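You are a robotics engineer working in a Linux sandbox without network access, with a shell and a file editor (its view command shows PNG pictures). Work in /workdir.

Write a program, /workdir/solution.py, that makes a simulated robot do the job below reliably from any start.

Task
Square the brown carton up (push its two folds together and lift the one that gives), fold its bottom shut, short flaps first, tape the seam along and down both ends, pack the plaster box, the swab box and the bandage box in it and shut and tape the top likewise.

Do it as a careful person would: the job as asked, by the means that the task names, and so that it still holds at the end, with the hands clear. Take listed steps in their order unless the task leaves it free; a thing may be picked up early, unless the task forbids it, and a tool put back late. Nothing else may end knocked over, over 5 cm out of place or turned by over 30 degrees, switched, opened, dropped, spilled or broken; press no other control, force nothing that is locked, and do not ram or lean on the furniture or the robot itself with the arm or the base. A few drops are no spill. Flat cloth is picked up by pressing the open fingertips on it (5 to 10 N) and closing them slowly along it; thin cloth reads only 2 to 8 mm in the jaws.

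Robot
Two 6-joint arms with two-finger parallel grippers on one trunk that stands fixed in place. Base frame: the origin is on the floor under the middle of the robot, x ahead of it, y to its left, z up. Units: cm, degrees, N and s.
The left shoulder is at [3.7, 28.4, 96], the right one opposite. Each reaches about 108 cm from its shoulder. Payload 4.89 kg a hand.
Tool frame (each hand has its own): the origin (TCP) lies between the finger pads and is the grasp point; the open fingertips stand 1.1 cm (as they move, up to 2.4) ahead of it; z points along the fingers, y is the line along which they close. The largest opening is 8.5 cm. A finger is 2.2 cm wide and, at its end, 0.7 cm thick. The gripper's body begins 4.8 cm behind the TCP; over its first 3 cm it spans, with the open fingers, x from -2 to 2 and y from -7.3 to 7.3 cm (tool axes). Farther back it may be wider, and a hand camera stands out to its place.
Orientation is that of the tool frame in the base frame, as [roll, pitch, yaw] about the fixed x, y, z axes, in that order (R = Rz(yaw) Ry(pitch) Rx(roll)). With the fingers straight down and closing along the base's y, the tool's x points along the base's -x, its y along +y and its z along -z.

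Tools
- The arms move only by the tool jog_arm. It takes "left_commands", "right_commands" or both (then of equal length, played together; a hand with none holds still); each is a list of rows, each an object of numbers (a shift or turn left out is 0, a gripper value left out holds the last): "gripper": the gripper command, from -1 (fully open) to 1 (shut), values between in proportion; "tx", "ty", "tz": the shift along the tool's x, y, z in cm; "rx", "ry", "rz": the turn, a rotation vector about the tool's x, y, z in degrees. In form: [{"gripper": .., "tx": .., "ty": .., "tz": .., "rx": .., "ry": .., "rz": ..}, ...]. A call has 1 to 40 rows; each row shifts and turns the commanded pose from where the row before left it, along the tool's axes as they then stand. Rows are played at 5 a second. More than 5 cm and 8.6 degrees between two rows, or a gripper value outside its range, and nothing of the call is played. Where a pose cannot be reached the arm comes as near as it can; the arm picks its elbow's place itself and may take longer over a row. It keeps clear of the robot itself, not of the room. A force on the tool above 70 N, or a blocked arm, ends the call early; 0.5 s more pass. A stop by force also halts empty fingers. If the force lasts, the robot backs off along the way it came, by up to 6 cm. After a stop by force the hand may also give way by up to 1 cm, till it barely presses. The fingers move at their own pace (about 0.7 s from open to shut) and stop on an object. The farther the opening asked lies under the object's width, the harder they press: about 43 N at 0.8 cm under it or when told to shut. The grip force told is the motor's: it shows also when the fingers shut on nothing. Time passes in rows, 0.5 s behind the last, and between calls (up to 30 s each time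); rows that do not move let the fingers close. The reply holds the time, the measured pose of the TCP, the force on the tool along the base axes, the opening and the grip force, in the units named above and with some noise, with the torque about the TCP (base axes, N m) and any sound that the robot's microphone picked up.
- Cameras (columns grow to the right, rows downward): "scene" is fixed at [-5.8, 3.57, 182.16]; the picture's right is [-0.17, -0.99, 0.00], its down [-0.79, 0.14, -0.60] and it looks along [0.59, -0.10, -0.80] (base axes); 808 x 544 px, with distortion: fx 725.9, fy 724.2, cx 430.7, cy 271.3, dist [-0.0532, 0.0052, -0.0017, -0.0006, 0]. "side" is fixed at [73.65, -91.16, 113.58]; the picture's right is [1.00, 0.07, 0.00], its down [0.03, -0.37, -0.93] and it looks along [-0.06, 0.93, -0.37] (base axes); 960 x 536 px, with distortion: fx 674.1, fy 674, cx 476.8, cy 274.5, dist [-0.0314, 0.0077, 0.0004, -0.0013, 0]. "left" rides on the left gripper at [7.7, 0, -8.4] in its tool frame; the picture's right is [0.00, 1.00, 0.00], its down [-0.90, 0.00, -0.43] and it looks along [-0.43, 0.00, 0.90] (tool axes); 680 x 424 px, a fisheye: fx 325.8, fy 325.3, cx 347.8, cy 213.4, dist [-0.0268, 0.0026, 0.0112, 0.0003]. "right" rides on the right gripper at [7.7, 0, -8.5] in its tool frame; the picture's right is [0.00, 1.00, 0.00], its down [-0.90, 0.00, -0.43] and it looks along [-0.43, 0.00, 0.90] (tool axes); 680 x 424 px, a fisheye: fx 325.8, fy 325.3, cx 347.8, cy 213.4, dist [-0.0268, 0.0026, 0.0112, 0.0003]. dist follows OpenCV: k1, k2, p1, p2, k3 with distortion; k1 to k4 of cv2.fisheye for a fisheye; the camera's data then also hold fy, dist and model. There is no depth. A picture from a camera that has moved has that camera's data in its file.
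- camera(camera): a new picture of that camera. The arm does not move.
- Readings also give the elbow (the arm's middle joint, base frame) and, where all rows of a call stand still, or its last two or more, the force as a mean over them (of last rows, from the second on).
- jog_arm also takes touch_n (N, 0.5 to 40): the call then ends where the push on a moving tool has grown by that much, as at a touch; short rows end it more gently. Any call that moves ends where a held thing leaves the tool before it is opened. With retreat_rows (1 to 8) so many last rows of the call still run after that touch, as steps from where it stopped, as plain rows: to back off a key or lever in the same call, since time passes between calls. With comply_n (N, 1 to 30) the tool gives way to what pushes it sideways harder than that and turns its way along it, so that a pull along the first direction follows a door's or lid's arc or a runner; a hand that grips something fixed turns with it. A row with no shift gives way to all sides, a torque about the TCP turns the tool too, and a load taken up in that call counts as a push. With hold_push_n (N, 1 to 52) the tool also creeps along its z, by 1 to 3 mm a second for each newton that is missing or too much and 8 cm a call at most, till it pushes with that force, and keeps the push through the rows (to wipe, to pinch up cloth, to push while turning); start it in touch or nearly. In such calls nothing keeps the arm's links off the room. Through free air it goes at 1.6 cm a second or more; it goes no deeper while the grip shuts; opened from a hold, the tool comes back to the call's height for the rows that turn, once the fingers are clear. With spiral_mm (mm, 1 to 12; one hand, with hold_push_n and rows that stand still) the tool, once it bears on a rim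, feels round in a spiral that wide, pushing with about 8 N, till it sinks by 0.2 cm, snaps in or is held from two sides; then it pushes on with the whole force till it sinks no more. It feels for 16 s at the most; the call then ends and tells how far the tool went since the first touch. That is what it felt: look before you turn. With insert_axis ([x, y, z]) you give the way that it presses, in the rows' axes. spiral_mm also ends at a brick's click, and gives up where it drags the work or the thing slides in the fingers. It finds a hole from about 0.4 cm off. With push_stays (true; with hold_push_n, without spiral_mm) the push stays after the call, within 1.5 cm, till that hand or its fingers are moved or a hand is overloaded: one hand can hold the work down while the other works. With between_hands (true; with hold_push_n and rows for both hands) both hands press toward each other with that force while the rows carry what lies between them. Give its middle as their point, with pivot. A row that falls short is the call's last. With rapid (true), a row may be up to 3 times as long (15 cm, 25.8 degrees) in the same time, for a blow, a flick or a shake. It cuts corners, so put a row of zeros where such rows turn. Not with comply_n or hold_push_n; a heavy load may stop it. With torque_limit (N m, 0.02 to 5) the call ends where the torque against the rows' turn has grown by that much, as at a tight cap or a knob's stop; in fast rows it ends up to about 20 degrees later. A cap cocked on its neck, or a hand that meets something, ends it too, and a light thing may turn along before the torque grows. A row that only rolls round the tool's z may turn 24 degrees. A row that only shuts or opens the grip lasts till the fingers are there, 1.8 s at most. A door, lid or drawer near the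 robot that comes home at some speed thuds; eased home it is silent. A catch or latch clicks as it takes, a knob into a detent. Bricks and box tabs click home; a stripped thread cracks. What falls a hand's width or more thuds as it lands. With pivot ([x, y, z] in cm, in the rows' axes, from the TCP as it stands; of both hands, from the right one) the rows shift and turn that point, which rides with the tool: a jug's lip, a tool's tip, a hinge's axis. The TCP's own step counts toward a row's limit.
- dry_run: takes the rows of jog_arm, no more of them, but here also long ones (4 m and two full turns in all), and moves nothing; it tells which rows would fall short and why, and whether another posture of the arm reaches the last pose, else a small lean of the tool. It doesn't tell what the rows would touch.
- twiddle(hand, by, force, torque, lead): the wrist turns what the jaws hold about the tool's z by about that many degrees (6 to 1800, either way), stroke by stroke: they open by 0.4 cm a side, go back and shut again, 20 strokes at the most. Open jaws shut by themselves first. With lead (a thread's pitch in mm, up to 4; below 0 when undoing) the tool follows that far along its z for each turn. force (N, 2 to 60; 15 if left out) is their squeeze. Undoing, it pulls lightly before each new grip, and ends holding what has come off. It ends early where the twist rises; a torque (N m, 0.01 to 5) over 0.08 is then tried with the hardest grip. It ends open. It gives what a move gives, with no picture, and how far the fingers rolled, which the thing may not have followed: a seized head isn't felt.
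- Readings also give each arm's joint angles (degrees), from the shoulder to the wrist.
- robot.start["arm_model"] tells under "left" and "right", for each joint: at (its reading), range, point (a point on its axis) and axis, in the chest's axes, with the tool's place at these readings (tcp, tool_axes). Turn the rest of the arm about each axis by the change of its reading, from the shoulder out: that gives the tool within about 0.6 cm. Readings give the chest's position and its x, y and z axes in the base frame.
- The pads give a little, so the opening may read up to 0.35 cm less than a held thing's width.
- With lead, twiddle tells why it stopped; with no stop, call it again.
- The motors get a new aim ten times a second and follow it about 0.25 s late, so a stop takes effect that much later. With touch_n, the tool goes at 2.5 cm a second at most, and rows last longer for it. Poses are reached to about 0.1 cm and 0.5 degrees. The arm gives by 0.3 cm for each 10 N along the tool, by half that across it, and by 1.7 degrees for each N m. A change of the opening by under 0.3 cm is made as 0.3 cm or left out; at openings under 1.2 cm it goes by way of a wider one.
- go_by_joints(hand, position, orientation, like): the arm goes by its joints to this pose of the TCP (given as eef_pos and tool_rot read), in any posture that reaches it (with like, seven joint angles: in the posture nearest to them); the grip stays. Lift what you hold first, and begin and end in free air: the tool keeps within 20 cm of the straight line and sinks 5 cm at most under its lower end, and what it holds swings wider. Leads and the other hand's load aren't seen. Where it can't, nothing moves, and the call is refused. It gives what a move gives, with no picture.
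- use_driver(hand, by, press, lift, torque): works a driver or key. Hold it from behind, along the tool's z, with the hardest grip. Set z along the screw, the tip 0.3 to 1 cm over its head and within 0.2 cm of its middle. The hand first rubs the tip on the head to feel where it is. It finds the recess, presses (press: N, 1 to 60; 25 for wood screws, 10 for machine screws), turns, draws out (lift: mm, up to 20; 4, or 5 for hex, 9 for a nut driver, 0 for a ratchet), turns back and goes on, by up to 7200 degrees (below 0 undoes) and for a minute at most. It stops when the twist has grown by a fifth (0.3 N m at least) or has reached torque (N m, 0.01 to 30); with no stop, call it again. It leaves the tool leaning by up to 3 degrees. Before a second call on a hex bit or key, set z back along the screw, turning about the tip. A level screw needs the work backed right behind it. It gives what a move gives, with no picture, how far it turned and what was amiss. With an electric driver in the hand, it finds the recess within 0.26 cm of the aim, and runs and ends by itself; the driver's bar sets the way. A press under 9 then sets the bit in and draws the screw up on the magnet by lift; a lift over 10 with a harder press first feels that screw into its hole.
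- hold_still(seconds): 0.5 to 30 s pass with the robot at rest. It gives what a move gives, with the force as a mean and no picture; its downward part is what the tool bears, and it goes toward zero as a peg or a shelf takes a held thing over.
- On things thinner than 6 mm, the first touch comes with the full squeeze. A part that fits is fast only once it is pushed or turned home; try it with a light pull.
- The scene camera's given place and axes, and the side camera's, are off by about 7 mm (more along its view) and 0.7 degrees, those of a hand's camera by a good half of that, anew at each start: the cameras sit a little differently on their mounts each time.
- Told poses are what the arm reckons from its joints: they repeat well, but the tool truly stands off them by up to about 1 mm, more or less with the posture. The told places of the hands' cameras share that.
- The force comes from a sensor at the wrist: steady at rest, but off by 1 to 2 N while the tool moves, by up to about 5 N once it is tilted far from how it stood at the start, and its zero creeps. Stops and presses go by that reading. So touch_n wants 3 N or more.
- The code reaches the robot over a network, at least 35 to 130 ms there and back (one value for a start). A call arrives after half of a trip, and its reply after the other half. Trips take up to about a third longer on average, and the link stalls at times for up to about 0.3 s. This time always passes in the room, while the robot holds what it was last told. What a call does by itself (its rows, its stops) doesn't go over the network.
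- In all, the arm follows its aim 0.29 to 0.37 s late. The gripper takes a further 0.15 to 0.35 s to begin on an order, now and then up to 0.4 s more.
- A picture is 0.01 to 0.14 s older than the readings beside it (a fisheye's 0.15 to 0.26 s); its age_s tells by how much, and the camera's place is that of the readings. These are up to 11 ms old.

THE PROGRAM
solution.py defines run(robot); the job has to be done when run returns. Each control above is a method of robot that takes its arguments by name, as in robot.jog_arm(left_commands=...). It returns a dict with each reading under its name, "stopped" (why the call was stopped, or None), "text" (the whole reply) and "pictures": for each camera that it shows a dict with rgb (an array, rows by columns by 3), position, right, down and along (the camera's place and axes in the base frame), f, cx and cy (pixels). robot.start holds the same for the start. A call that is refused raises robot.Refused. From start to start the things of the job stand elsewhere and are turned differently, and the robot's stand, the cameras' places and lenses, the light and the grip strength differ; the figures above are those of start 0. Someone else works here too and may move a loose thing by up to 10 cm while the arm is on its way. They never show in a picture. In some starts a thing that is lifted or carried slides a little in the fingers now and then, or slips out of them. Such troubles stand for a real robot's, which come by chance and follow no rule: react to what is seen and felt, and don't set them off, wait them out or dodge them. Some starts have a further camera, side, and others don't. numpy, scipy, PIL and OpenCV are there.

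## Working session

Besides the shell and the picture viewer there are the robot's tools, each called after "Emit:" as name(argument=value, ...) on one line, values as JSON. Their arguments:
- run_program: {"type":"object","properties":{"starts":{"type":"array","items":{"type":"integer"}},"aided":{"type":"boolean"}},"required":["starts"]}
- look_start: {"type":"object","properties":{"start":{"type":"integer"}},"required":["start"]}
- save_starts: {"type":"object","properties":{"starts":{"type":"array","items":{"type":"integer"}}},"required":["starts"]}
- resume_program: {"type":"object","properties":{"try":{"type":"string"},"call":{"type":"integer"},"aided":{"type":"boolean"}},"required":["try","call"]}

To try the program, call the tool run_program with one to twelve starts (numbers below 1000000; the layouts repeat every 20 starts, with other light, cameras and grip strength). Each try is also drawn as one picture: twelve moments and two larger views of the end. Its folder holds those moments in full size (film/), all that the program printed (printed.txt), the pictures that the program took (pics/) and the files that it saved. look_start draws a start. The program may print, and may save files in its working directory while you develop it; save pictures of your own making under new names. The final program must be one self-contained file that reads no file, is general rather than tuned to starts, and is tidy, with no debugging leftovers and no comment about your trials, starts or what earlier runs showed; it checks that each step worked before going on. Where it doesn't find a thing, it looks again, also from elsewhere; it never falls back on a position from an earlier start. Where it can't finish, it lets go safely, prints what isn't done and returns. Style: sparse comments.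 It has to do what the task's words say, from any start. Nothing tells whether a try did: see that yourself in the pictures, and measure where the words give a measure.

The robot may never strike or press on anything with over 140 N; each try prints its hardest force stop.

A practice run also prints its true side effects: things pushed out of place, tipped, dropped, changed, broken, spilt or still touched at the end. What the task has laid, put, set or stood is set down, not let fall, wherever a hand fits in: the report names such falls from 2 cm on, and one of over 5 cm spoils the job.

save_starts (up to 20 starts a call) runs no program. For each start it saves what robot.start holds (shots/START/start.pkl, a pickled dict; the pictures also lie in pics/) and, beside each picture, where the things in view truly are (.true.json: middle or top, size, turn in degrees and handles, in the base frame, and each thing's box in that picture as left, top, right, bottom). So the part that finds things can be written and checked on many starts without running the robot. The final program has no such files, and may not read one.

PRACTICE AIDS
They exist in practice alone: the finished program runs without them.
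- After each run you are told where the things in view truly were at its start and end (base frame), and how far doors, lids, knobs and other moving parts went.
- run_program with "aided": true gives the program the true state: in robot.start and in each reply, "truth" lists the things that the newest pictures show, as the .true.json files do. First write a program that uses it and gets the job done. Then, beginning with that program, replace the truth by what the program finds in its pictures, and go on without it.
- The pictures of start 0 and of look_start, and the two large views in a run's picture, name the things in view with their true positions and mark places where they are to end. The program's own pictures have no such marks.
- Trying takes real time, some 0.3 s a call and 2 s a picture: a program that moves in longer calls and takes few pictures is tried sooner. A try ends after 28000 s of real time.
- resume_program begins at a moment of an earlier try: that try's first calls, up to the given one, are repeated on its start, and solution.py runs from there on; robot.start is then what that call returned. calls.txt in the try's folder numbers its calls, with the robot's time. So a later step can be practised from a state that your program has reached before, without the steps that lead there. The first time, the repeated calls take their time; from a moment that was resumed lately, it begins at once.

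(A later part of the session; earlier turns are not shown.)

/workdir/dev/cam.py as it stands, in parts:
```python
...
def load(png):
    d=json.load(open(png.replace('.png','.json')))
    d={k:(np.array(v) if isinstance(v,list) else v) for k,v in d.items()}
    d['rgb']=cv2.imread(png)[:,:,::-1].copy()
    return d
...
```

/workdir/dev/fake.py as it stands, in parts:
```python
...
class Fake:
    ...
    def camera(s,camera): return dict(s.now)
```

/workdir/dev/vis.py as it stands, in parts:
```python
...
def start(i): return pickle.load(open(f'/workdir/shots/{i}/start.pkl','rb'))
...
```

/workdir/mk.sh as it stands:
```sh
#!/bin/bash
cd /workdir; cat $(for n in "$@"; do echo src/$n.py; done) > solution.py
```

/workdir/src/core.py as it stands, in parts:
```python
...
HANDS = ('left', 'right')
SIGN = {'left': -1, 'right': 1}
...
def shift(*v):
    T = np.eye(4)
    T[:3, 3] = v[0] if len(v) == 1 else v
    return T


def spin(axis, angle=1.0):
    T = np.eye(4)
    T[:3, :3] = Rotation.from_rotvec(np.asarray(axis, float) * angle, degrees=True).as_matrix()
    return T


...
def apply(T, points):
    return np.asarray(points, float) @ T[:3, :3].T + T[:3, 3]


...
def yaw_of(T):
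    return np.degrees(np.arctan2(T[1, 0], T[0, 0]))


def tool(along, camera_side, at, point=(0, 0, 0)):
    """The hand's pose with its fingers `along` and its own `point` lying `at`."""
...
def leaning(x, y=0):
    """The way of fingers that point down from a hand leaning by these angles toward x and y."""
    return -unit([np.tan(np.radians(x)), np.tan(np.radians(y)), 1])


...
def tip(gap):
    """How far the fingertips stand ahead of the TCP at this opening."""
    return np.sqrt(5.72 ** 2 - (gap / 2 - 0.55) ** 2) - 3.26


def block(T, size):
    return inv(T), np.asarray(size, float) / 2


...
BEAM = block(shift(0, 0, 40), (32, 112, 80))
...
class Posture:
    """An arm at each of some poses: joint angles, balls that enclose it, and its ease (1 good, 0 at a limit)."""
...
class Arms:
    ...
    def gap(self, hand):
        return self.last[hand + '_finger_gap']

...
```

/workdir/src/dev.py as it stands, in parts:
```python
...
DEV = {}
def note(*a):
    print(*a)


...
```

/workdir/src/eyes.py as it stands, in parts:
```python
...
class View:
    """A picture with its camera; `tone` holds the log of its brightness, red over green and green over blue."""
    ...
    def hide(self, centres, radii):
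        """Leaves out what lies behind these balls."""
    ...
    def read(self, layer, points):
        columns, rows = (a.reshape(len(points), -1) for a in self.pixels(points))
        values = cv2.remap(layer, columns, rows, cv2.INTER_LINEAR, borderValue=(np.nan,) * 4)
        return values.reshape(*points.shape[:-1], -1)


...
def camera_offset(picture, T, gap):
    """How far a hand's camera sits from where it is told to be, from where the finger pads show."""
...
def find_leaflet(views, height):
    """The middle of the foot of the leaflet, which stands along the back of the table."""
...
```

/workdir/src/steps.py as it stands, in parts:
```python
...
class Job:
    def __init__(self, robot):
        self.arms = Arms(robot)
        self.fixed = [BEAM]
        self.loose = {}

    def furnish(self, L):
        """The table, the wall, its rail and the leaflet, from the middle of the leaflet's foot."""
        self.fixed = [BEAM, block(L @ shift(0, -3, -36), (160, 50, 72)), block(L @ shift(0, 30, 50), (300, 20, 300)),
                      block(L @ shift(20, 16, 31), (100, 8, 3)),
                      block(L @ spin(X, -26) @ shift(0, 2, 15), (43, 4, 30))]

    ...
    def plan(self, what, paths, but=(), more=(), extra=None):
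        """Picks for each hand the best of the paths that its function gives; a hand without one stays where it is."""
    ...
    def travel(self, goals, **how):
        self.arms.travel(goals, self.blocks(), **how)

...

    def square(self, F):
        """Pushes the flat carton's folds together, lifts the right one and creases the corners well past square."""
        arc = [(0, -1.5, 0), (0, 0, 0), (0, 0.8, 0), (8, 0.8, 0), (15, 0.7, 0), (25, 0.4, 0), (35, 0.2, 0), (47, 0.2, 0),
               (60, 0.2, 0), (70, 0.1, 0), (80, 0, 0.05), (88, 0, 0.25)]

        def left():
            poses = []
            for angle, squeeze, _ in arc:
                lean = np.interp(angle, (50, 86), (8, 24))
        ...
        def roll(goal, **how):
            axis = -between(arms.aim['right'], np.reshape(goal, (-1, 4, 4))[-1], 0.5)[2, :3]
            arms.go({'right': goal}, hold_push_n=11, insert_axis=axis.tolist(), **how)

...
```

```bash
cd /workdir; python3 - <<'E'
s=open('src/steps.py').read()
s=s.replace("""        self.loose = {}

    def furnish""","""        self.loose = {}
        self.offset = {}

    def furnish""")
s=s.replace("""    def square(self, F):""","""    def view(self, camera, reply=None):
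        \"\"\"A camera's picture, with the robot's own parts left out.\"\"\"
        arms = self.arms
        reply = reply or arms.robot.camera(camera=camera)
        arms.last.update(reply)
        picture = reply['pictures'][camera]
        if camera in HANDS and self.offset.get(camera, (0, 0))[1] < 0.5 and arms.gap(camera) > 8:
            found = camera_offset(picture, arms.pose(camera), arms.gap(camera))
            self.offset[camera] = max(found, self.offset.get(camera, found), key=lambda f: f[1])
        view = View(picture, self.offset[camera][0] if camera in self.offset else (0, 0, 0))
        for hand in HANDS:
            y, z = arms.gap(hand) / 2, tip(arms.gap(hand))
            fingers = [(0, s * (y + a), z - b, r) for s in (-1, 1)
                       for a, b, r in ((0.4, 0.8, 1.4), (0.6, 2.3, 1.5), (0.9, 4, 1.9), (1.2, 6, 2.5))]
            posture = Posture(hand, [arms.pose(hand)], (fingers, *arms.load[hand]))
            view.hide(posture.centres[0], posture.radii)
        record(camera, reply, view)
        return view

    def look(self, targets, distance=45, aside=(40, 25, 55, 10), attempt=0):
        \"\"\"Takes the hands' cameras to where they see their targets, and gives their views.\"\"\"
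        def pose(hand, slant, toward, side):
            ray = spin(self.table[:3, 2], yaw_of(self.table))[:3, :3] @ leaning(SIGN[hand] * slant, -toward)
            side = (self.table @ spin(Z, SIGN[hand] * side))[:3, :3] @ -Y
            T = tool(ray, side, targets[hand] - distance * ray) @ spin(Y, 14) @ shift(-7.7, 0, 8.45)
            return [T]

        towards = np.roll((10, 25, -5), -attempt)[:3 if attempt == 0 else 1].tolist()
        paths = self.plan('look', {h: (partial(pose, h), aside, towards, (0, 45, -45, 90, -90)) for h in targets},
                          more=[self.loose['carton']] if 'carton' in self.loose else [])
        self.travel({h: p[0] for h, p in paths.items()}, gap=8.5)
        return [self.view(h) for h in targets]

    def square(self, F):""")
s=s.replace("""        self.fixed = [BEAM, block(L @ shift(0, -3, -36), (160, 50, 72)), block(L @ shift(0, 30, 50), (300, 20, 300)),
                      block(L @ shift(20, 16, 31), (100, 8, 3)),
                      block(L @ spin(X, -26) @ shift(0, 2, 15), (43, 4, 30))]""","""        self.table = L
        self.fixed = [BEAM, block(L @ shift(0, -5, -36), (160, 50, 72)), block(L @ shift(0, 30, 50), (300, 20, 300)),
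                      block(L @ shift(20, 16, 31), (100, 8, 3)), block(L @ LEAFLET @ shift(0, 2, 15), (43, 4, 31))]""")
open('src/steps.py','w').write(s)
s=open('src/dev.py').read()
s+='''

def record(camera, reply, view):
    import pickle
    if 'fake' in DEV: return
    k = DEV['rec'] = DEV.get('rec', -1) + 1
    pickle.dump({'camera': camera, 'picture': reply['pictures'][camera], 'place': view.place, 'hidden': np.packbits(view.hidden), 'time': reply.get('time'),
                 'truth': reply.get('truth'), 'tag': DEV.get('tag')}, open(f'view_{k:03d}.pkl', 'wb'))
'''
open('src/dev.py','w').write(s)
E
cat > src/t5.py <<'E'


def run(robot):
    job = DEV['job'] = Job(robot)
    views = [job.view(c, robot.start) for c in robot.start['pictures']]
    L, score = find_leaflet(views, 72)
    L[2, 3] = 72
    job.furnish(L)
    note(L[:3, 3], yaw_of(L), score, job.offset)
    job.look({'left': apply(L, (-30, -16, 0)), 'right': apply(L, (30, -16, 0))}, aside=(5, 15, -5))
    job.look({h: apply(L, (0, -24, 0)) for h in HANDS})
E
./mk.sh core eyes steps dev t5
```

```text
(no output)
```

Emit:
run_program(starts=[0,1,2,3,4,5,6,7,8,9], aided=true)

```text
start 0: the program ran to its end; ended at 9 s after 6 calls; force stops 0; side effects: none; picture: runs/038_start0/film.png
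truly, at the start (base frame, cm): brown carton middle [72.1, -14.2, 72.2], turned -45.0 degrees; plaster box middle [44.4, -0.7, 73.6], turned 177.0 degrees; brown carton inside top [69.1, -17.1, 79.8], turned -45.0 degrees; swab box middle [53.0, 6.9, 73.9], turned -32.0 degrees; bandage box middle [67.6, 12.2, 73.8], turned -40.0 degrees; brown carton back bottom flap middle [76.6, -30.9, 73.1], turned to 0.0 degrees (shut 90.0, open 0.0); brown carton right bottom flap middle [79.3, -33.1, 72.4], turned to -0.0 degrees (shut 90.0, open 0.0); brown carton front bottom flap middle [66.0, -20.3, 72.2], turned to 0.0 degrees (shut 90.0, open 0.0); brown carton back wall middle [82.7, -24.8, 73.1], turned to 178.0 degrees (shut 90.0, open 0.0); brown carton left bottom flap middle [63.8, -17.5, 72.8], turned to 0.0 degrees (shut 90.0, open 0.0); brown carton right wall middle [85.2, -27.3, 72.4], turned to 2.0 degrees (shut 90.0, open 0.0); brown carton left wall middle [69.6, -11.7, 72.8], turned to 2.0 degrees (shut 90.0, open 0.0); brown carton back top flap middle [88.8, -18.7, 73.1], turned to 0.0 degrees (shut 90.0, open 0.0); brown carton right top flap middle [91.0, -21.4, 72.4], turned to -0.0 degrees (shut 90.0, open 0.0); brown carton front top flap middle [78.2, -8.1, 72.2], turned to 0.0 degrees (shut 90.0, open 0.0); brown carton left top flap middle [75.4, -5.9, 72.8], turned to 0.0 degrees (shut 90.0, open 0.0)
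truly, at the end (base frame, cm): brown carton middle [72.1, -14.2, 72.2], turned -45.0 degrees; plaster box middle [44.4, -0.7, 73.6], turned 177.0 degrees; brown carton inside top [69.1, -17.1, 79.8], turned -45.0 degrees; swab box middle [53.0, 6.9, 73.9], turned -32.0 degrees; bandage box middle [67.6, 12.2, 73.8], turned -40.0 degrees; brown carton left bottom flap middle [63.8, -17.5, 72.8], turned to 0.0 degrees (shut 90.0, open 0.0); brown carton left wall middle [69.6, -11.7, 72.8], turned to 2.0 degrees (shut 90.0, open 0.0); brown carton front bottom flap middle [66.0, -20.3, 72.2], turned to 0.0 degrees (shut 90.0, open 0.0); brown carton right bottom flap middle [79.3, -33.1, 72.4], turned to -0.0 degrees (shut 90.0, open 0.0); brown carton back bottom flap middle [76.6, -30.9, 73.1], turned to 0.0 degrees (shut 90.0, open 0.0); brown carton left top flap middle [75.4, -5.9, 72.8], turned to 0.0 degrees (shut 90.0, open 0.0); brown carton right wall middle [85.2, -27.3, 72.4], turned to 2.0 degrees (shut 90.0, open 0.0); brown carton back wall middle [82.7, -24.8, 73.1], turned to 178.0 degrees (shut 90.0, open 0.0); brown carton front top flap middle [78.2, -8.1, 72.2], turned to 0.0 degrees (shut 90.0, open 0.0); red tape gun middle [103.5, -39.9, 74.9], turned 45.0 degrees; brown carton right top flap middle [91.0, -21.4, 72.4], turned to -0.0 degrees (shut 90.0, open 0.0)
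truly, parts that move: brown carton back bottom flap turns from 90 (shut) to 0 (open) degrees: 0 at the start, 0 to 0 on the way, 0 at the end; brown carton right bottom flap turns from 90 (shut) to 0 (open) degrees: -0 at the start, -0 to -0 on the way, -0 at the end; brown carton front bottom flap turns from 90 (shut) to 0 (open) degrees: 0 at the start, 0 to 0 on the way, 0 at the end; brown carton back wall turns from 90 (shut) to 0 (open) degrees: 178 at the start, 178 to 178 on the way, 178 at the end; brown carton left bottom flap turns from 90 (shut) to 0 (open) degrees: 0 at the start, 0 to 0 on the way, 0 at the end; brown carton right wall turns from 90 (shut) to 0 (open) degrees: 2 at the start, 2 to 2 on the way, 2 at the end; brown carton left wall turns from 90 (shut) to 0 (open) degrees: 2 at the start, 2 to 2 on the way, 2 at the end; brown carton back top flap turns from 90 (shut) to 0 (open) degrees: 0 at the start, 0 to 0 on the way, 0 at the end
[ 87.21 -10.15  72.  ] -45.249999999999986 0.6269501375115436 {'right': (array([-0.3 , -0.13, -0.36]), np.float64(0.5388922161526151)), 'left': (array([-0.29, -0.01, -0.6 ]), np.float64(0.5263662338256836))}
plan look 1.0 {'left': (5, 10, 0), 'right': (5, 25, 45)}
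plan look 1.0 {'left': (40, 10, 0), 'right': (40, 25, 45)}

start 1: the program ran to its end; ended at 8 s after 6 calls; force stops 0; side effects: none; picture: runs/038_start1/film.png
truly, at the start (base frame, cm): brown carton middle [52.7, -5.6, 72.2], turned -51.0 degrees; plaster box middle [29.4, 8.2, 73.6], turned 31.0 degrees; brown carton inside top [49.4, -8.2, 79.8], turned -51.0 degrees; swab box middle [42.2, 13.5, 73.9], turned 50.0 degrees; bandage box middle [49.4, 22.9, 73.8], turned 48.0 degrees; brown carton right wall middle [64.2, -20.1, 72.4], turned to 2.0 degrees (shut 90.0, open 0.0); brown carton right bottom flap middle [57.8, -25.2, 72.4], turned to -0.0 degrees (shut 90.0, open 0.0); brown carton back wall middle [62.0, -17.3, 73.1], turned to 178.0 degrees (shut 90.0, open 0.0); brown carton back bottom flap middle [55.3, -22.7, 73.1], turned to 0.0 degrees (shut 90.0, open 0.0); brown carton right top flap middle [70.7, -14.9, 72.4], turned to -0.0 degrees (shut 90.0, open 0.0); brown carton back top flap middle [68.8, -11.9, 73.1], turned to 0.0 degrees (shut 90.0, open 0.0); brown carton left top flap middle [57.0, 2.3, 72.8], turned to 0.0 degrees (shut 90.0, open 0.0); red tape gun middle [95.4, -32.1, 74.9], turned 29.0 degrees; brown carton front top flap middle [59.4, -0.2, 72.2], turned to 0.0 degrees (shut 90.0, open 0.0); carton leaflet middle [81.4, 2.8, 85.3], turned -43.0 degrees; brown carton front bottom flap middle [45.9, -11.0, 72.2], turned to 0.0 degrees (shut 90.0, open 0.0)
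truly, at the end (base frame, cm): brown carton middle [52.7, -5.6, 72.2], turned -51.0 degrees; plaster box middle [29.4, 8.2, 73.6], turned 31.0 degrees; brown carton inside top [49.4, -8.2, 79.8], turned -51.0 degrees; swab box middle [42.2, 13.5, 73.9], turned 50.0 degrees; bandage box middle [49.4, 22.9, 73.8], turned 48.0 degrees; brown carton left bottom flap middle [44.1, -8.0, 72.8], turned to 0.0 degrees (shut 90.0, open 0.0); brown carton left wall middle [50.5, -2.8, 72.8], turned to 2.0 degrees (shut 90.0, open 0.0); brown carton front bottom flap middle [45.9, -11.0, 72.2], turned to 0.0 degrees (shut 90.0, open 0.0); brown carton left top flap middle [57.0, 2.3, 72.8], turned to 0.0 degrees (shut 90.0, open 0.0); brown carton front top flap middle [59.4, -0.2, 72.2], turned to 0.0 degrees (shut 90.0, open 0.0); brown carton right wall middle [64.2, -20.1, 72.4], turned to 2.0 degrees (shut 90.0, open 0.0); brown carton right bottom flap middle [57.8, -25.2, 72.4], turned to -0.0 degrees (shut 90.0, open 0.0); red tape gun middle [95.4, -32.1, 74.9], turned 29.0 degrees; brown carton back bottom flap middle [55.3, -22.7, 73.1], turned to 0.0 degrees (shut 90.0, open 0.0); brown carton right top flap middle [70.7, -14.9, 72.4], turned to -0.0 degrees (shut 90.0, open 0.0); brown carton back wall middle [62.0, -17.3, 73.1], turned to 178.0 degrees (shut 90.0, open 0.0)
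truly, parts that move: brown carton right wall turns from 90 (shut) to 0 (open) degrees: 2 at the start, 2 to 2 on the way, 2 at the end; brown carton right bottom flap turns from 90 (shut) to 0 (open) degrees: -0 at the start, -0 to -0 on the way, -0 at the end; brown carton back wall turns from 90 (shut) to 0 (open) degrees: 178 at the start, 178 to 178 on the way, 178 at the end; brown carton back bottom flap turns from 90 (shut) to 0 (open) degrees: 0 at the start, 0 to 0 on the way, 0 at the end; brown carton right top flap turns from 90 (shut) to 0 (open) degrees: -0 at the start, -0 to -0 on the way, -0 at the end; brown carton back top flap turns from 90 (shut) to 0 (open) degrees: 0 at the start, 0 to 0 on the way, 0 at the end; brown carton left top flap turns from 90 (shut) to 0 (open) degrees: 0 at the start, 0 to 0 on the way, 0 at the end; brown carton front top flap turns from 90 (shut) to 0 (open) degrees: 0 at the start, 0 to 0 on the way, 0 at the end
[74.29 -3.8  72.  ] -43.24999999999999 0.6493356763854508 {'right': (array([ 0.33,  0.24, -0.26]), np.float64(0.5688888231913248)), 'left': (array([-0.53,  0.37, -0.08]), np.float64(0.504633797539605))}
plan look 1.0 {'left': (5, 10, 0), 'right': (5, 10, 45)}
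plan look 1.0 {'left': (40, 10, 0), 'right': (40, 10, 0)}

start 2: the program ran to its end; ended at 9 s after 6 calls; force stops 0; side effects: none; picture: runs/038_start2/film.png
truly, at the start (base frame, cm): brown carton middle [65.0, -7.1, 72.2], turned -45.0 degrees; plaster box middle [43.1, 3.3, 73.6], turned -44.0 degrees; brown carton inside top [62.0, -10.1, 79.8], turned -45.0 degrees; swab box middle [52.0, 8.6, 73.9], turned 106.0 degrees; bandage box middle [60.0, 17.1, 73.8], turned -28.0 degrees; brown carton left bottom flap middle [56.7, -10.5, 72.8], turned to 0.0 degrees (shut 90.0, open 0.0); brown carton front bottom flap middle [58.9, -13.2, 72.2], turned to 0.0 degrees (shut 90.0, open 0.0); brown carton back bottom flap middle [69.5, -23.8, 73.1], turned to 0.0 degrees (shut 90.0, open 0.0); brown carton left wall middle [62.5, -4.6, 72.8], turned to 2.0 degrees (shut 90.0, open 0.0); brown carton right bottom flap middle [72.3, -26.0, 72.4], turned to -0.0 degrees (shut 90.0, open 0.0); brown carton back wall middle [75.6, -17.7, 73.1], turned to 178.0 degrees (shut 90.0, open 0.0); brown carton left top flap middle [68.4, 1.2, 72.8], turned to 0.0 degrees (shut 90.0, open 0.0); brown carton right wall middle [78.1, -20.2, 72.4], turned to 2.0 degrees (shut 90.0, open 0.0); brown carton front top flap middle [71.1, -1.0, 72.2], turned to 0.0 degrees (shut 90.0, open 0.0); brown carton back top flap middle [81.7, -11.6, 73.1], turned to 0.0 degrees (shut 90.0, open 0.0); brown carton right top flap middle [83.9, -14.4, 72.4], turned to -0.0 degrees (shut 90.0, open 0.0)
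truly, at the end (base frame, cm): brown carton middle [65.0, -7.1, 72.2], turned -45.0 degrees; plaster box middle [43.1, 3.3, 73.6], turned -44.0 degrees; brown carton inside top [62.0, -10.1, 79.8], turned -45.0 degrees; swab box middle [52.0, 8.6, 73.9], turned 106.0 degrees; bandage box middle [60.0, 17.1, 73.8], turned -28.0 degrees; brown carton left bottom flap middle [56.7, -10.5, 72.8], turned to 0.0 degrees (shut 90.0, open 0.0); brown carton right bottom flap middle [72.3, -26.0, 72.4], turned to -0.0 degrees (shut 90.0, open 0.0); brown carton left wall middle [62.5, -4.6, 72.8], turned to 2.0 degrees (shut 90.0, open 0.0); brown carton back bottom flap middle [69.5, -23.8, 73.1], turned to 0.0 degrees (shut 90.0, open 0.0); brown carton front bottom flap middle [58.9, -13.2, 72.2], turned to 0.0 degrees (shut 90.0, open 0.0); brown carton right wall middle [78.1, -20.2, 72.4], turned to 2.0 degrees (shut 90.0, open 0.0); brown carton back wall middle [75.6, -17.7, 73.1], turned to 178.0 degrees (shut 90.0, open 0.0); brown carton left top flap middle [68.4, 1.2, 72.8], turned to 0.0 degrees (shut 90.0, open 0.0); red tape gun middle [96.5, -32.9, 74.9], turned 45.0 degrees; brown carton right top flap middle [83.9, -14.4, 72.4], turned to -0.0 degrees (shut 90.0, open 0.0); brown carton front top flap middle [71.1, -1.0, 72.2], turned to 0.0 degrees (shut 90.0, open 0.0)
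truly, parts that move: brown carton left bottom flap turns from 90 (shut) to 0 (open) degrees: 0 at the start, 0 to 0 on the way, 0 at the end; brown carton front bottom flap turns from 90 (shut) to 0 (open) degrees: 0 at the start, 0 to 0 on the way, 0 at the end; brown carton back bottom flap turns from 90 (shut) to 0 (open) degrees: 0 at the start, 0 to 0 on the way, 0 at the end; brown carton left wall turns from 90 (shut) to 0 (open) degrees: 2 at the start, 2 to 2 on the way, 2 at the end; brown carton right bottom flap turns from 90 (shut) to 0 (open) degrees: -0 at the start, -0 to -0 on the way, -0 at the end; brown carton back wall turns from 90 (shut) to 0 (open) degrees: 178 at the start, 178 to 178 on the way, 178 at the end; brown carton left top flap turns from 90 (shut) to 0 (open) degrees: 0 at the start, 0 to 0 on the way, 0 at the end; brown carton right wall turns from 90 (shut) to 0 (open) degrees: 2 at the start, 2 to 2 on the way, 2 at the end
[79.85 -2.41 72.  ] -44.999999999999986 0.6632422992161342 {'right': (array([-0.24,  0.73,  0.6 ]), np.float64(0.55003907945421)), 'left': (array([-0.34, -0.06,  0.4 ]), np.float64(0.5365650388929579))}
plan look 1.0 {'left': (5, 10, 0), 'right': (5, 10, 45)}
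plan look 1.0 {'left': (40, 10, 0), 'right': (40, 10, 45)}

start 3: the program ran to its end; ended at 9 s after 6 calls; force stops 0; side effects: none; picture: runs/038_start3/film.png
truly, at the start (base frame, cm): brown carton middle [40.9, -14.1, 72.2], turned -99.0 degrees; plaster box middle [31.5, 13.5, 73.6], turned -103.0 degrees; brown carton inside top [36.8, -13.4, 79.8], turned -99.0 degrees; swab box middle [41.6, 7.4, 73.9], turned -87.0 degrees; bandage box middle [52.6, 12.3, 73.8], turned 164.0 degrees; carton leaflet middle [64.5, -23.2, 85.3], turned -90.0 degrees; brown carton back top flap middle [47.1, -30.2, 73.1], turned to 0.0 degrees (shut 90.0, open 0.0); brown carton right top flap middle [46.2, -33.6, 72.4], turned to -0.0 degrees (shut 90.0, open 0.0); brown carton front top flap middle [49.5, -15.4, 72.2], turned to 0.0 degrees (shut 90.0, open 0.0); brown carton back wall middle [38.6, -28.9, 73.1], turned to 178.0 degrees (shut 90.0, open 0.0); brown carton left top flap middle [49.6, -11.9, 72.8], turned to 0.0 degrees (shut 90.0, open 0.0); red tape gun middle [50.3, -56.7, 74.9], turned -9.0 degrees; brown carton right wall middle [38.1, -32.4, 72.4], turned to 2.0 degrees (shut 90.0, open 0.0); brown carton left wall middle [41.5, -10.6, 72.8], turned to 2.0 degrees (shut 90.0, open 0.0); brown carton back bottom flap middle [30.1, -27.6, 73.1], turned to 0.0 degrees (shut 90.0, open 0.0); brown carton right bottom flap middle [29.9, -31.1, 72.4], turned to -0.0 degrees (shut 90.0, open 0.0)
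truly, at the end (base frame, cm): brown carton middle [40.9, -14.1, 72.2], turned -99.0 degrees; plaster box middle [31.5, 13.5, 73.6], turned -103.0 degrees; brown carton inside top [36.8, -13.4, 79.8], turned -99.0 degrees; swab box middle [41.6, 7.4, 73.9], turned -87.0 degrees; bandage box middle [52.6, 12.3, 73.8], turned 164.0 degrees; brown carton left bottom flap middle [33.3, -9.4, 72.8], turned to 0.0 degrees (shut 90.0, open 0.0); brown carton front bottom flap middle [32.4, -12.8, 72.2], turned to 0.0 degrees (shut 90.0, open 0.0); brown carton left wall middle [41.5, -10.6, 72.8], turned to 2.0 degrees (shut 90.0, open 0.0); brown carton right bottom flap middle [29.9, -31.1, 72.4], turned to -0.0 degrees (shut 90.0, open 0.0); brown carton right wall middle [38.1, -32.4, 72.4], turned to 2.0 degrees (shut 90.0, open 0.0); brown carton back bottom flap middle [30.1, -27.6, 73.1], turned to 0.0 degrees (shut 90.0, open 0.0); brown carton back wall middle [38.6, -28.9, 73.1], turned to 178.0 degrees (shut 90.0, open 0.0); brown carton right top flap middle [46.2, -33.6, 72.4], turned to -0.0 degrees (shut 90.0, open 0.0); brown carton left top flap middle [49.6, -11.9, 72.8], turned to 0.0 degrees (shut 90.0, open 0.0); red tape gun middle [50.3, -56.7, 74.9], turned -9.0 degrees; brown carton back top flap middle [47.1, -30.2, 73.1], turned to 0.0 degrees (shut 90.0, open 0.0)
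truly, parts that move: brown carton back top flap turns from 90 (shut) to 0 (open) degrees: 0 at the start, 0 to 0 on the way, 0 at the end; brown carton right top flap turns from 90 (shut) to 0 (open) degrees: -0 at the start, -0 to -0 on the way, -0 at the end; brown carton front top flap turns from 90 (shut) to 0 (open) degrees: 0 at the start, 0 to 0 on the way, 0 at the end; brown carton back wall turns from 90 (shut) to 0 (open) degrees: 178 at the start, 178 to 178 on the way, 178 at the end; brown carton left top flap turns from 90 (shut) to 0 (open) degrees: 0 at the start, 0 to 0 on the way, 0 at the end; brown carton right wall turns from 90 (shut) to 0 (open) degrees: 2 at the start, 2 to 2 on the way, 2 at the end; brown carton left wall turns from 90 (shut) to 0 (open) degrees: 2 at the start, 2 to 2 on the way, 2 at the end; brown carton back bottom flap turns from 90 (shut) to 0 (open) degrees: 0 at the start, 0 to 0 on the way, 0 at the end
[ 55.   -24.25  72.  ] -90.99999999999999 0.5950081845839247 {'right': (array([-0.29,  0.13,  0.01]), np.float64(0.5417062441507975)), 'left': (array([0.38, 0.32, 0.82]), np.float64(0.5354346699184842))}
plan look 1.0 {'left': (5, 10, 0), 'right': (5, 10, 0)}
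plan look 1.0 {'left': (40, 10, 0), 'right': (40, 10, 0)}

start 4: the program ran to its end; ended at 10 s after 6 calls; force stops 0; side effects: none; picture: runs/038_start4/film.png
truly, at the start (base frame, cm): brown carton middle [65.0, -18.4, 72.2], turned -51.0 degrees; plaster box middle [39.7, 4.4, 73.6], turned 57.0 degrees; brown carton inside top [61.7, -21.0, 79.8], turned -51.0 degrees; swab box middle [49.3, 2.2, 73.9], turned -134.0 degrees; bandage box middle [59.0, 12.6, 73.8], turned 91.0 degrees; brown carton back bottom flap middle [67.7, -35.5, 73.1], turned to 0.0 degrees (shut 90.0, open 0.0); brown carton front bottom flap middle [58.3, -23.8, 72.2], turned to 0.0 degrees (shut 90.0, open 0.0); brown carton right bottom flap middle [70.3, -37.9, 72.4], turned to -0.0 degrees (shut 90.0, open 0.0); brown carton left bottom flap middle [56.4, -20.9, 72.8], turned to 0.0 degrees (shut 90.0, open 0.0); brown carton back wall middle [74.4, -30.0, 73.1], turned to 178.0 degrees (shut 90.0, open 0.0); brown carton right wall middle [76.7, -32.7, 72.4], turned to 2.0 degrees (shut 90.0, open 0.0); brown carton left wall middle [62.7, -15.7, 72.8], turned to 2.0 degrees (shut 90.0, open 0.0); brown carton left top flap middle [69.1, -10.5, 72.8], turned to 0.0 degrees (shut 90.0, open 0.0); brown carton back top flap middle [81.1, -24.5, 73.1], turned to 0.0 degrees (shut 90.0, open 0.0); brown carton right top flap middle [83.0, -27.5, 72.4], turned to -0.0 degrees (shut 90.0, open 0.0); brown carton front top flap middle [71.7, -12.9, 72.2], turned to 0.0 degrees (shut 90.0, open 0.0)
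truly, at the end (base frame, cm): brown carton middle [65.0, -18.4, 72.2], turned -51.0 degrees; plaster box middle [39.7, 4.4, 73.6], turned 57.0 degrees; brown carton inside top [61.7, -21.0, 79.8], turned -51.0 degrees; swab box middle [49.3, 2.2, 73.9], turned -134.0 degrees; bandage box middle [59.0, 12.6, 73.8], turned 91.0 degrees; brown carton right bottom flap middle [70.3, -37.9, 72.4], turned to -0.0 degrees (shut 90.0, open 0.0); brown carton back bottom flap middle [67.7, -35.5, 73.1], turned to 0.0 degrees (shut 90.0, open 0.0); brown carton left bottom flap middle [56.4, -20.9, 72.8], turned to 0.0 degrees (shut 90.0, open 0.0); brown carton right wall middle [76.7, -32.7, 72.4], turned to 2.0 degrees (shut 90.0, open 0.0); brown carton back wall middle [74.4, -30.0, 73.1], turned to 178.0 degrees (shut 90.0, open 0.0); brown carton left wall middle [62.7, -15.7, 72.8], turned to 2.0 degrees (shut 90.0, open 0.0); brown carton front bottom flap middle [58.3, -23.8, 72.2], turned to 0.0 degrees (shut 90.0, open 0.0); red tape gun middle [93.3, -40.4, 74.9], turned 50.0 degrees; brown carton right top flap middle [83.0, -27.5, 72.4], turned to -0.0 degrees (shut 90.0, open 0.0); brown carton back top flap middle [81.1, -24.5, 73.1], turned to 0.0 degrees (shut 90.0, open 0.0); brown carton left top flap middle [69.1, -10.5, 72.8], turned to 0.0 degrees (shut 90.0, open 0.0)
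truly, parts that move: brown carton back bottom flap turns from 90 (shut) to 0 (open) degrees: 0 at the start, 0 to 0 on the way, 0 at the end; brown carton front bottom flap turns from 90 (shut) to 0 (open) degrees: 0 at the start, 0 to 0 on the way, 0 at the end; brown carton right bottom flap turns from 90 (shut) to 0 (open) degrees: -0 at the start, -0 to -0 on the way, -0 at the end; brown carton left bottom flap turns from 90 (shut) to 0 (open) degrees: 0 at the start, 0 to 0 on the way, 0 at the end; brown carton back wall turns from 90 (shut) to 0 (open) degrees: 178 at the start, 178 to 178 on the way, 178 at the end; brown carton right wall turns from 90 (shut) to 0 (open) degrees: 2 at the start, 2 to 2 on the way, 2 at the end; brown carton left wall turns from 90 (shut) to 0 (open) degrees: 2 at the start, 2 to 2 on the way, 2 at the end; brown carton left top flap turns from 90 (shut) to 0 (open) degrees: 0 at the start, 0 to 0 on the way, 0 at the end
[ 78.65 -10.15  72.  ] -45.249999999999986 0.6878572574683598 {'right': (array([ 0.01,  0.39, -0.17]), np.float64(0.5418780644734701)), 'left': (array([-0.09,  0.17,  0.37]), np.float64(0.5402451621161567))}
plan look 1.0 {'left': (5, 10, 0), 'right': (5, 10, 45)}
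plan look 1.0 {'left': (40, 10, 0), 'right': (40, 10, 45)}

start 5: the program ran to its end; ended at 9 s after 6 calls; force stops 0; side effects: none; picture: runs/038_start5/film.png
truly, at the start (base frame, cm): brown carton middle [75.4, -16.9, 72.2], turned -51.0 degrees; plaster box middle [46.4, -1.4, 73.6], turned -30.0 degrees; brown carton inside top [72.2, -19.6, 79.8], turned -51.0 degrees; swab box middle [61.1, 2.8, 73.9], turned 30.0 degrees; bandage box middle [60.0, 15.3, 73.8], turned 141.0 degrees; brown carton back bottom flap middle [78.3, -34.0, 73.1], turned to 0.0 degrees (shut 90.0, open 0.0); brown carton front bottom flap middle [68.8, -22.4, 72.2], turned to 0.0 degrees (shut 90.0, open 0.0); brown carton right bottom flap middle [80.8, -36.4, 72.4], turned to -0.0 degrees (shut 90.0, open 0.0); brown carton left bottom flap middle [66.8, -19.4, 72.8], turned to 0.0 degrees (shut 90.0, open 0.0); brown carton back wall middle [85.0, -28.5, 73.1], turned to 178.0 degrees (shut 90.0, open 0.0); brown carton right wall middle [87.2, -31.2, 72.4], turned to 2.0 degrees (shut 90.0, open 0.0); brown carton left wall middle [73.2, -14.2, 72.8], turned to 2.0 degrees (shut 90.0, open 0.0); brown carton back top flap middle [91.6, -23.0, 73.1], turned to 0.0 degrees (shut 90.0, open 0.0); brown carton right top flap middle [93.6, -26.0, 72.4], turned to -0.0 degrees (shut 90.0, open 0.0); brown carton front top flap middle [82.1, -11.4, 72.2], turned to 0.0 degrees (shut 90.0, open 0.0); brown carton left top flap middle [79.6, -9.0, 72.8], turned to 0.0 degrees (shut 90.0, open 0.0)
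truly, at the end (base frame, cm): brown carton middle [75.4, -16.9, 72.2], turned -51.0 degrees; plaster box middle [46.4, -1.4, 73.6], turned -30.0 degrees; brown carton inside top [72.2, -19.6, 79.8], turned -51.0 degrees; swab box middle [61.1, 2.8, 73.9], turned 30.0 degrees; bandage box middle [60.0, 15.3, 73.8], turned 141.0 degrees; brown carton back bottom flap middle [78.3, -34.0, 73.1], turned to 0.0 degrees (shut 90.0, open 0.0); brown carton right bottom flap middle [80.8, -36.4, 72.4], turned to -0.0 degrees (shut 90.0, open 0.0); brown carton left bottom flap middle [66.8, -19.4, 72.8], turned to 0.0 degrees (shut 90.0, open 0.0); brown carton right wall middle [87.2, -31.2, 72.4], turned to 2.0 degrees (shut 90.0, open 0.0); brown carton back wall middle [85.0, -28.5, 73.1], turned to 178.0 degrees (shut 90.0, open 0.0); brown carton left wall middle [73.2, -14.2, 72.8], turned to 2.0 degrees (shut 90.0, open 0.0); brown carton front bottom flap middle [68.8, -22.4, 72.2], turned to 0.0 degrees (shut 90.0, open 0.0); brown carton left top flap middle [79.6, -9.0, 72.8], turned to 0.0 degrees (shut 90.0, open 0.0); brown carton right top flap middle [93.6, -26.0, 72.4], turned to -0.0 degrees (shut 90.0, open 0.0); brown carton back top flap middle [91.6, -23.0, 73.1], turned to 0.0 degrees (shut 90.0, open 0.0); red tape gun middle [103.3, -39.0, 74.9], turned 57.0 degrees
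truly, parts that move: brown carton back bottom flap turns from 90 (shut) to 0 (open) degrees: 0 at the start, 0 to 0 on the way, 0 at the end; brown carton front bottom flap turns from 90 (shut) to 0 (open) degrees: 0 at the start, 0 to 0 on the way, 0 at the end; brown carton right bottom flap turns from 90 (shut) to 0 (open) degrees: -0 at the start, -0 to -0 on the way, -0 at the end; brown carton left bottom flap turns from 90 (shut) to 0 (open) degrees: 0 at the start, 0 to 0 on the way, 0 at the end; brown carton back wall turns from 90 (shut) to 0 (open) degrees: 178 at the start, 178 to 178 on the way, 178 at the end; brown carton right wall turns from 90 (shut) to 0 (open) degrees: 2 at the start, 2 to 2 on the way, 2 at the end; brown carton left wall turns from 90 (shut) to 0 (open) degrees: 2 at the start, 2 to 2 on the way, 2 at the end; brown carton back top flap turns from 90 (shut) to 0 (open) degrees: 0 at the start, 0 to 0 on the way, 0 at the end
[87.65 -7.14 72.  ] -44.499999999999986 0.5845622735864976 {'right': (array([-0.15, -0.3 , -0.34]), np.float64(0.5720882945590549)), 'left': (array([ 0.75, -0.46, -0.52]), np.float64(0.5191322432623969))}
plan look 1.0 {'left': (5, 10, 0), 'right': (5, 25, 45)}
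plan look 1.0 {'left': (40, 10, 0), 'right': (40, 25, 45)}

start 6: the program ran to its end; ended at 9 s after 6 calls; force stops 0; side effects: none; picture: runs/038_start6/film.png
truly, at the start (base frame, cm): brown carton middle [71.4, -2.4, 72.2], turned -50.0 degrees; plaster box middle [41.8, 16.6, 73.6], turned -44.0 degrees; brown carton inside top [68.2, -5.1, 79.8], turned -50.0 degrees; swab box middle [49.7, 25.5, 73.9], turned -54.0 degrees; bandage box middle [64.3, 27.5, 73.8], turned -132.0 degrees; brown carton left bottom flap middle [62.8, -5.0, 72.8], turned to 0.0 degrees (shut 90.0, open 0.0); brown carton front bottom flap middle [64.8, -7.9, 72.2], turned to 0.0 degrees (shut 90.0, open 0.0); brown carton left wall middle [69.2, 0.3, 72.8], turned to 2.0 degrees (shut 90.0, open 0.0); brown carton back bottom flap middle [74.4, -19.5, 73.1], turned to 0.0 degrees (shut 90.0, open 0.0); brown carton right bottom flap middle [76.9, -21.9, 72.4], turned to -0.0 degrees (shut 90.0, open 0.0); brown carton left top flap middle [75.5, 5.5, 72.8], turned to 0.0 degrees (shut 90.0, open 0.0); brown carton back wall middle [81.0, -14.0, 73.1], turned to 178.0 degrees (shut 90.0, open 0.0); brown carton front top flap middle [78.1, 3.1, 72.2], turned to 0.0 degrees (shut 90.0, open 0.0); carton leaflet middle [90.7, 13.7, 85.3], turned -42.0 degrees
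truly, at the end (base frame, cm): brown carton middle [71.4, -2.4, 72.2], turned -50.0 degrees; plaster box middle [41.8, 16.6, 73.6], turned -44.0 degrees; brown carton inside top [68.2, -5.1, 79.8], turned -50.0 degrees; swab box middle [49.7, 25.5, 73.9], turned -54.0 degrees; bandage box middle [64.3, 27.5, 73.8], turned -132.0 degrees; brown carton right bottom flap middle [76.9, -21.9, 72.4], turned to -0.0 degrees (shut 90.0, open 0.0); brown carton back bottom flap middle [74.4, -19.5, 73.1], turned to 0.0 degrees (shut 90.0, open 0.0); brown carton left bottom flap middle [62.8, -5.0, 72.8], turned to 0.0 degrees (shut 90.0, open 0.0); brown carton left wall middle [69.2, 0.3, 72.8], turned to 2.0 degrees (shut 90.0, open 0.0); brown carton right wall middle [83.3, -16.7, 72.4], turned to 2.0 degrees (shut 90.0, open 0.0); brown carton back wall middle [81.0, -14.0, 73.1], turned to 178.0 degrees (shut 90.0, open 0.0); brown carton front bottom flap middle [64.8, -7.9, 72.2], turned to 0.0 degrees (shut 90.0, open 0.0); brown carton left top flap middle [75.5, 5.5, 72.8], turned to 0.0 degrees (shut 90.0, open 0.0); brown carton right top flap middle [89.6, -11.4, 72.4], turned to -0.0 degrees (shut 90.0, open 0.0); brown carton back top flap middle [87.6, -8.4, 73.1], turned to 0.0 degrees (shut 90.0, open 0.0); brown carton front top flap middle [78.1, 3.1, 72.2], turned to 0.0 degrees (shut 90.0, open 0.0)
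truly, parts that move: brown carton left bottom flap turns from 90 (shut) to 0 (open) degrees: 0 at the start, 0 to 0 on the way, 0 at the end; brown carton front bottom flap turns from 90 (shut) to 0 (open) degrees: 0 at the start, 0 to 0 on the way, 0 at the end; brown carton left wall turns from 90 (shut) to 0 (open) degrees: 2 at the start, 2 to 2 on the way, 2 at the end; brown carton back bottom flap turns from 90 (shut) to 0 (open) degrees: 0 at the start, 0 to 0 on the way, 0 at the end; brown carton right bottom flap turns from 90 (shut) to 0 (open) degrees: -0 at the start, -0 to -0 on the way, -0 at the end; brown carton left top flap turns from 90 (shut) to 0 (open) degrees: 0 at the start, 0 to 0 on the way, 0 at the end; brown carton back wall turns from 90 (shut) to 0 (open) degrees: 178 at the start, 178 to 178 on the way, 178 at the end; brown carton front top flap turns from 90 (shut) to 0 (open) degrees: 0 at the start, 0 to 0 on the way, 0 at the end
[83.84  6.37 72.  ] -41.999999999999986 0.6248119249939919 {'right': (array([-0.4 , -0.3 ,  0.61]), np.float64(0.557976139916314)), 'left': (array([ 0.15, -0.06,  0.25]), np.float64(0.5415547158983018))}
plan look 1.0 {'left': (5, 10, 0), 'right': (5, 25, 45)}
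plan look 1.0 {'left': (40, 10, 0), 'right': (40, 25, 45)}

start 7: the program ran to its end; ended at 9 s after 6 calls; force stops 0; side effects: none; picture: runs/038_start7/film.png
truly, at the start (base frame, cm): brown carton middle [66.7, -10.2, 72.2], turned -44.0 degrees; plaster box middle [40.4, 3.3, 73.6], turned -78.0 degrees; brown carton inside top [63.7, -13.3, 79.8], turned -44.0 degrees; swab box middle [48.6, 12.0, 73.9], turned 65.0 degrees; bandage box middle [56.7, 18.7, 73.8], turned 137.0 degrees; brown carton back bottom flap middle [71.4, -26.9, 73.1], turned to 0.0 degrees (shut 90.0, open 0.0); brown carton right bottom flap middle [74.1, -29.1, 72.4], turned to -0.0 degrees (shut 90.0, open 0.0); brown carton back wall middle [77.4, -20.7, 73.1], turned to 178.0 degrees (shut 90.0, open 0.0); brown carton right wall middle [79.9, -23.2, 72.4], turned to 2.0 degrees (shut 90.0, open 0.0); brown carton front bottom flap middle [60.7, -16.4, 72.2], turned to 0.0 degrees (shut 90.0, open 0.0); brown carton left bottom flap middle [58.4, -13.7, 72.8], turned to 0.0 degrees (shut 90.0, open 0.0); brown carton back top flap middle [83.4, -14.6, 73.1], turned to 0.0 degrees (shut 90.0, open 0.0); brown carton right top flap middle [85.7, -17.3, 72.4], turned to -0.0 degrees (shut 90.0, open 0.0); brown carton left wall middle [64.2, -7.8, 72.8], turned to 2.0 degrees (shut 90.0, open 0.0); red tape gun middle [94.8, -34.2, 74.9], turned 52.0 degrees; brown carton left top flap middle [70.0, -1.9, 72.8], turned to 0.0 degrees (shut 90.0, open 0.0)
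truly, at the end (base frame, cm): brown carton middle [66.7, -10.2, 72.2], turned -44.0 degrees; plaster box middle [40.4, 3.3, 73.6], turned -78.0 degrees; brown carton inside top [63.7, -13.3, 79.8], turned -44.0 degrees; swab box middle [48.6, 12.0, 73.9], turned 65.0 degrees; bandage box middle [56.7, 18.7, 73.8], turned 137.0 degrees; brown carton right bottom flap middle [74.1, -29.1, 72.4], turned to -0.0 degrees (shut 90.0, open 0.0); brown carton left bottom flap middle [58.4, -13.7, 72.8], turned to 0.0 degrees (shut 90.0, open 0.0); brown carton back bottom flap middle [71.4, -26.9, 73.1], turned to 0.0 degrees (shut 90.0, open 0.0); brown carton left wall middle [64.2, -7.8, 72.8], turned to 2.0 degrees (shut 90.0, open 0.0); brown carton front bottom flap middle [60.7, -16.4, 72.2], turned to 0.0 degrees (shut 90.0, open 0.0); brown carton right wall middle [79.9, -23.2, 72.4], turned to 2.0 degrees (shut 90.0, open 0.0); red tape gun middle [94.8, -34.2, 74.9], turned 52.0 degrees; brown carton back wall middle [77.4, -20.7, 73.1], turned to 178.0 degrees (shut 90.0, open 0.0); brown carton left top flap middle [70.0, -1.9, 72.8], turned to 0.0 degrees (shut 90.0, open 0.0); brown carton front top flap middle [72.7, -4.1, 72.2], turned to 0.0 degrees (shut 90.0, open 0.0); brown carton right top flap middle [85.7, -17.3, 72.4], turned to -0.0 degrees (shut 90.0, open 0.0)
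truly, parts that move: brown carton back bottom flap turns from 90 (shut) to 0 (open) degrees: 0 at the start, 0 to 0 on the way, 0 at the end; brown carton right bottom flap turns from 90 (shut) to 0 (open) degrees: -0 at the start, -0 to -0 on the way, -0 at the end; brown carton back wall turns from 90 (shut) to 0 (open) degrees: 178 at the start, 178 to 178 on the way, 178 at the end; brown carton right wall turns from 90 (shut) to 0 (open) degrees: 2 at the start, 2 to 2 on the way, 2 at the end; brown carton front bottom flap turns from 90 (shut) to 0 (open) degrees: 0 at the start, 0 to 0 on the way, 0 at the end; brown carton left bottom flap turns from 90 (shut) to 0 (open) degrees: 0 at the start, 0 to 0 on the way, 0 at the end; brown carton back top flap turns from 90 (shut) to 0 (open) degrees: 0 at the start, 0 to 0 on the way, 0 at the end; brown carton right top flap turns from 90 (shut) to 0 (open) degrees: -0 at the start, -0 to -0 on the way, -0 at the end
[81.65 -3.18 72.  ] -43.99999999999999 0.6486725243655118 {'right': (array([-0.49,  0.35, -0.84]), np.float64(0.5566965209113227)), 'left': (array([-0.35,  0.32, -0.42]), np.float64(0.5385544035169814))}
plan look 1.0 {'left': (5, 10, 0), 'right': (5, 25, 0)}
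plan look 1.0 {'left': (40, 10, 0), 'right': (40, 25, 0)}

start 8: the program ran to its end; ended at 9 s after 6 calls; force stops 0; side effects: none; picture: runs/038_start8/film.png
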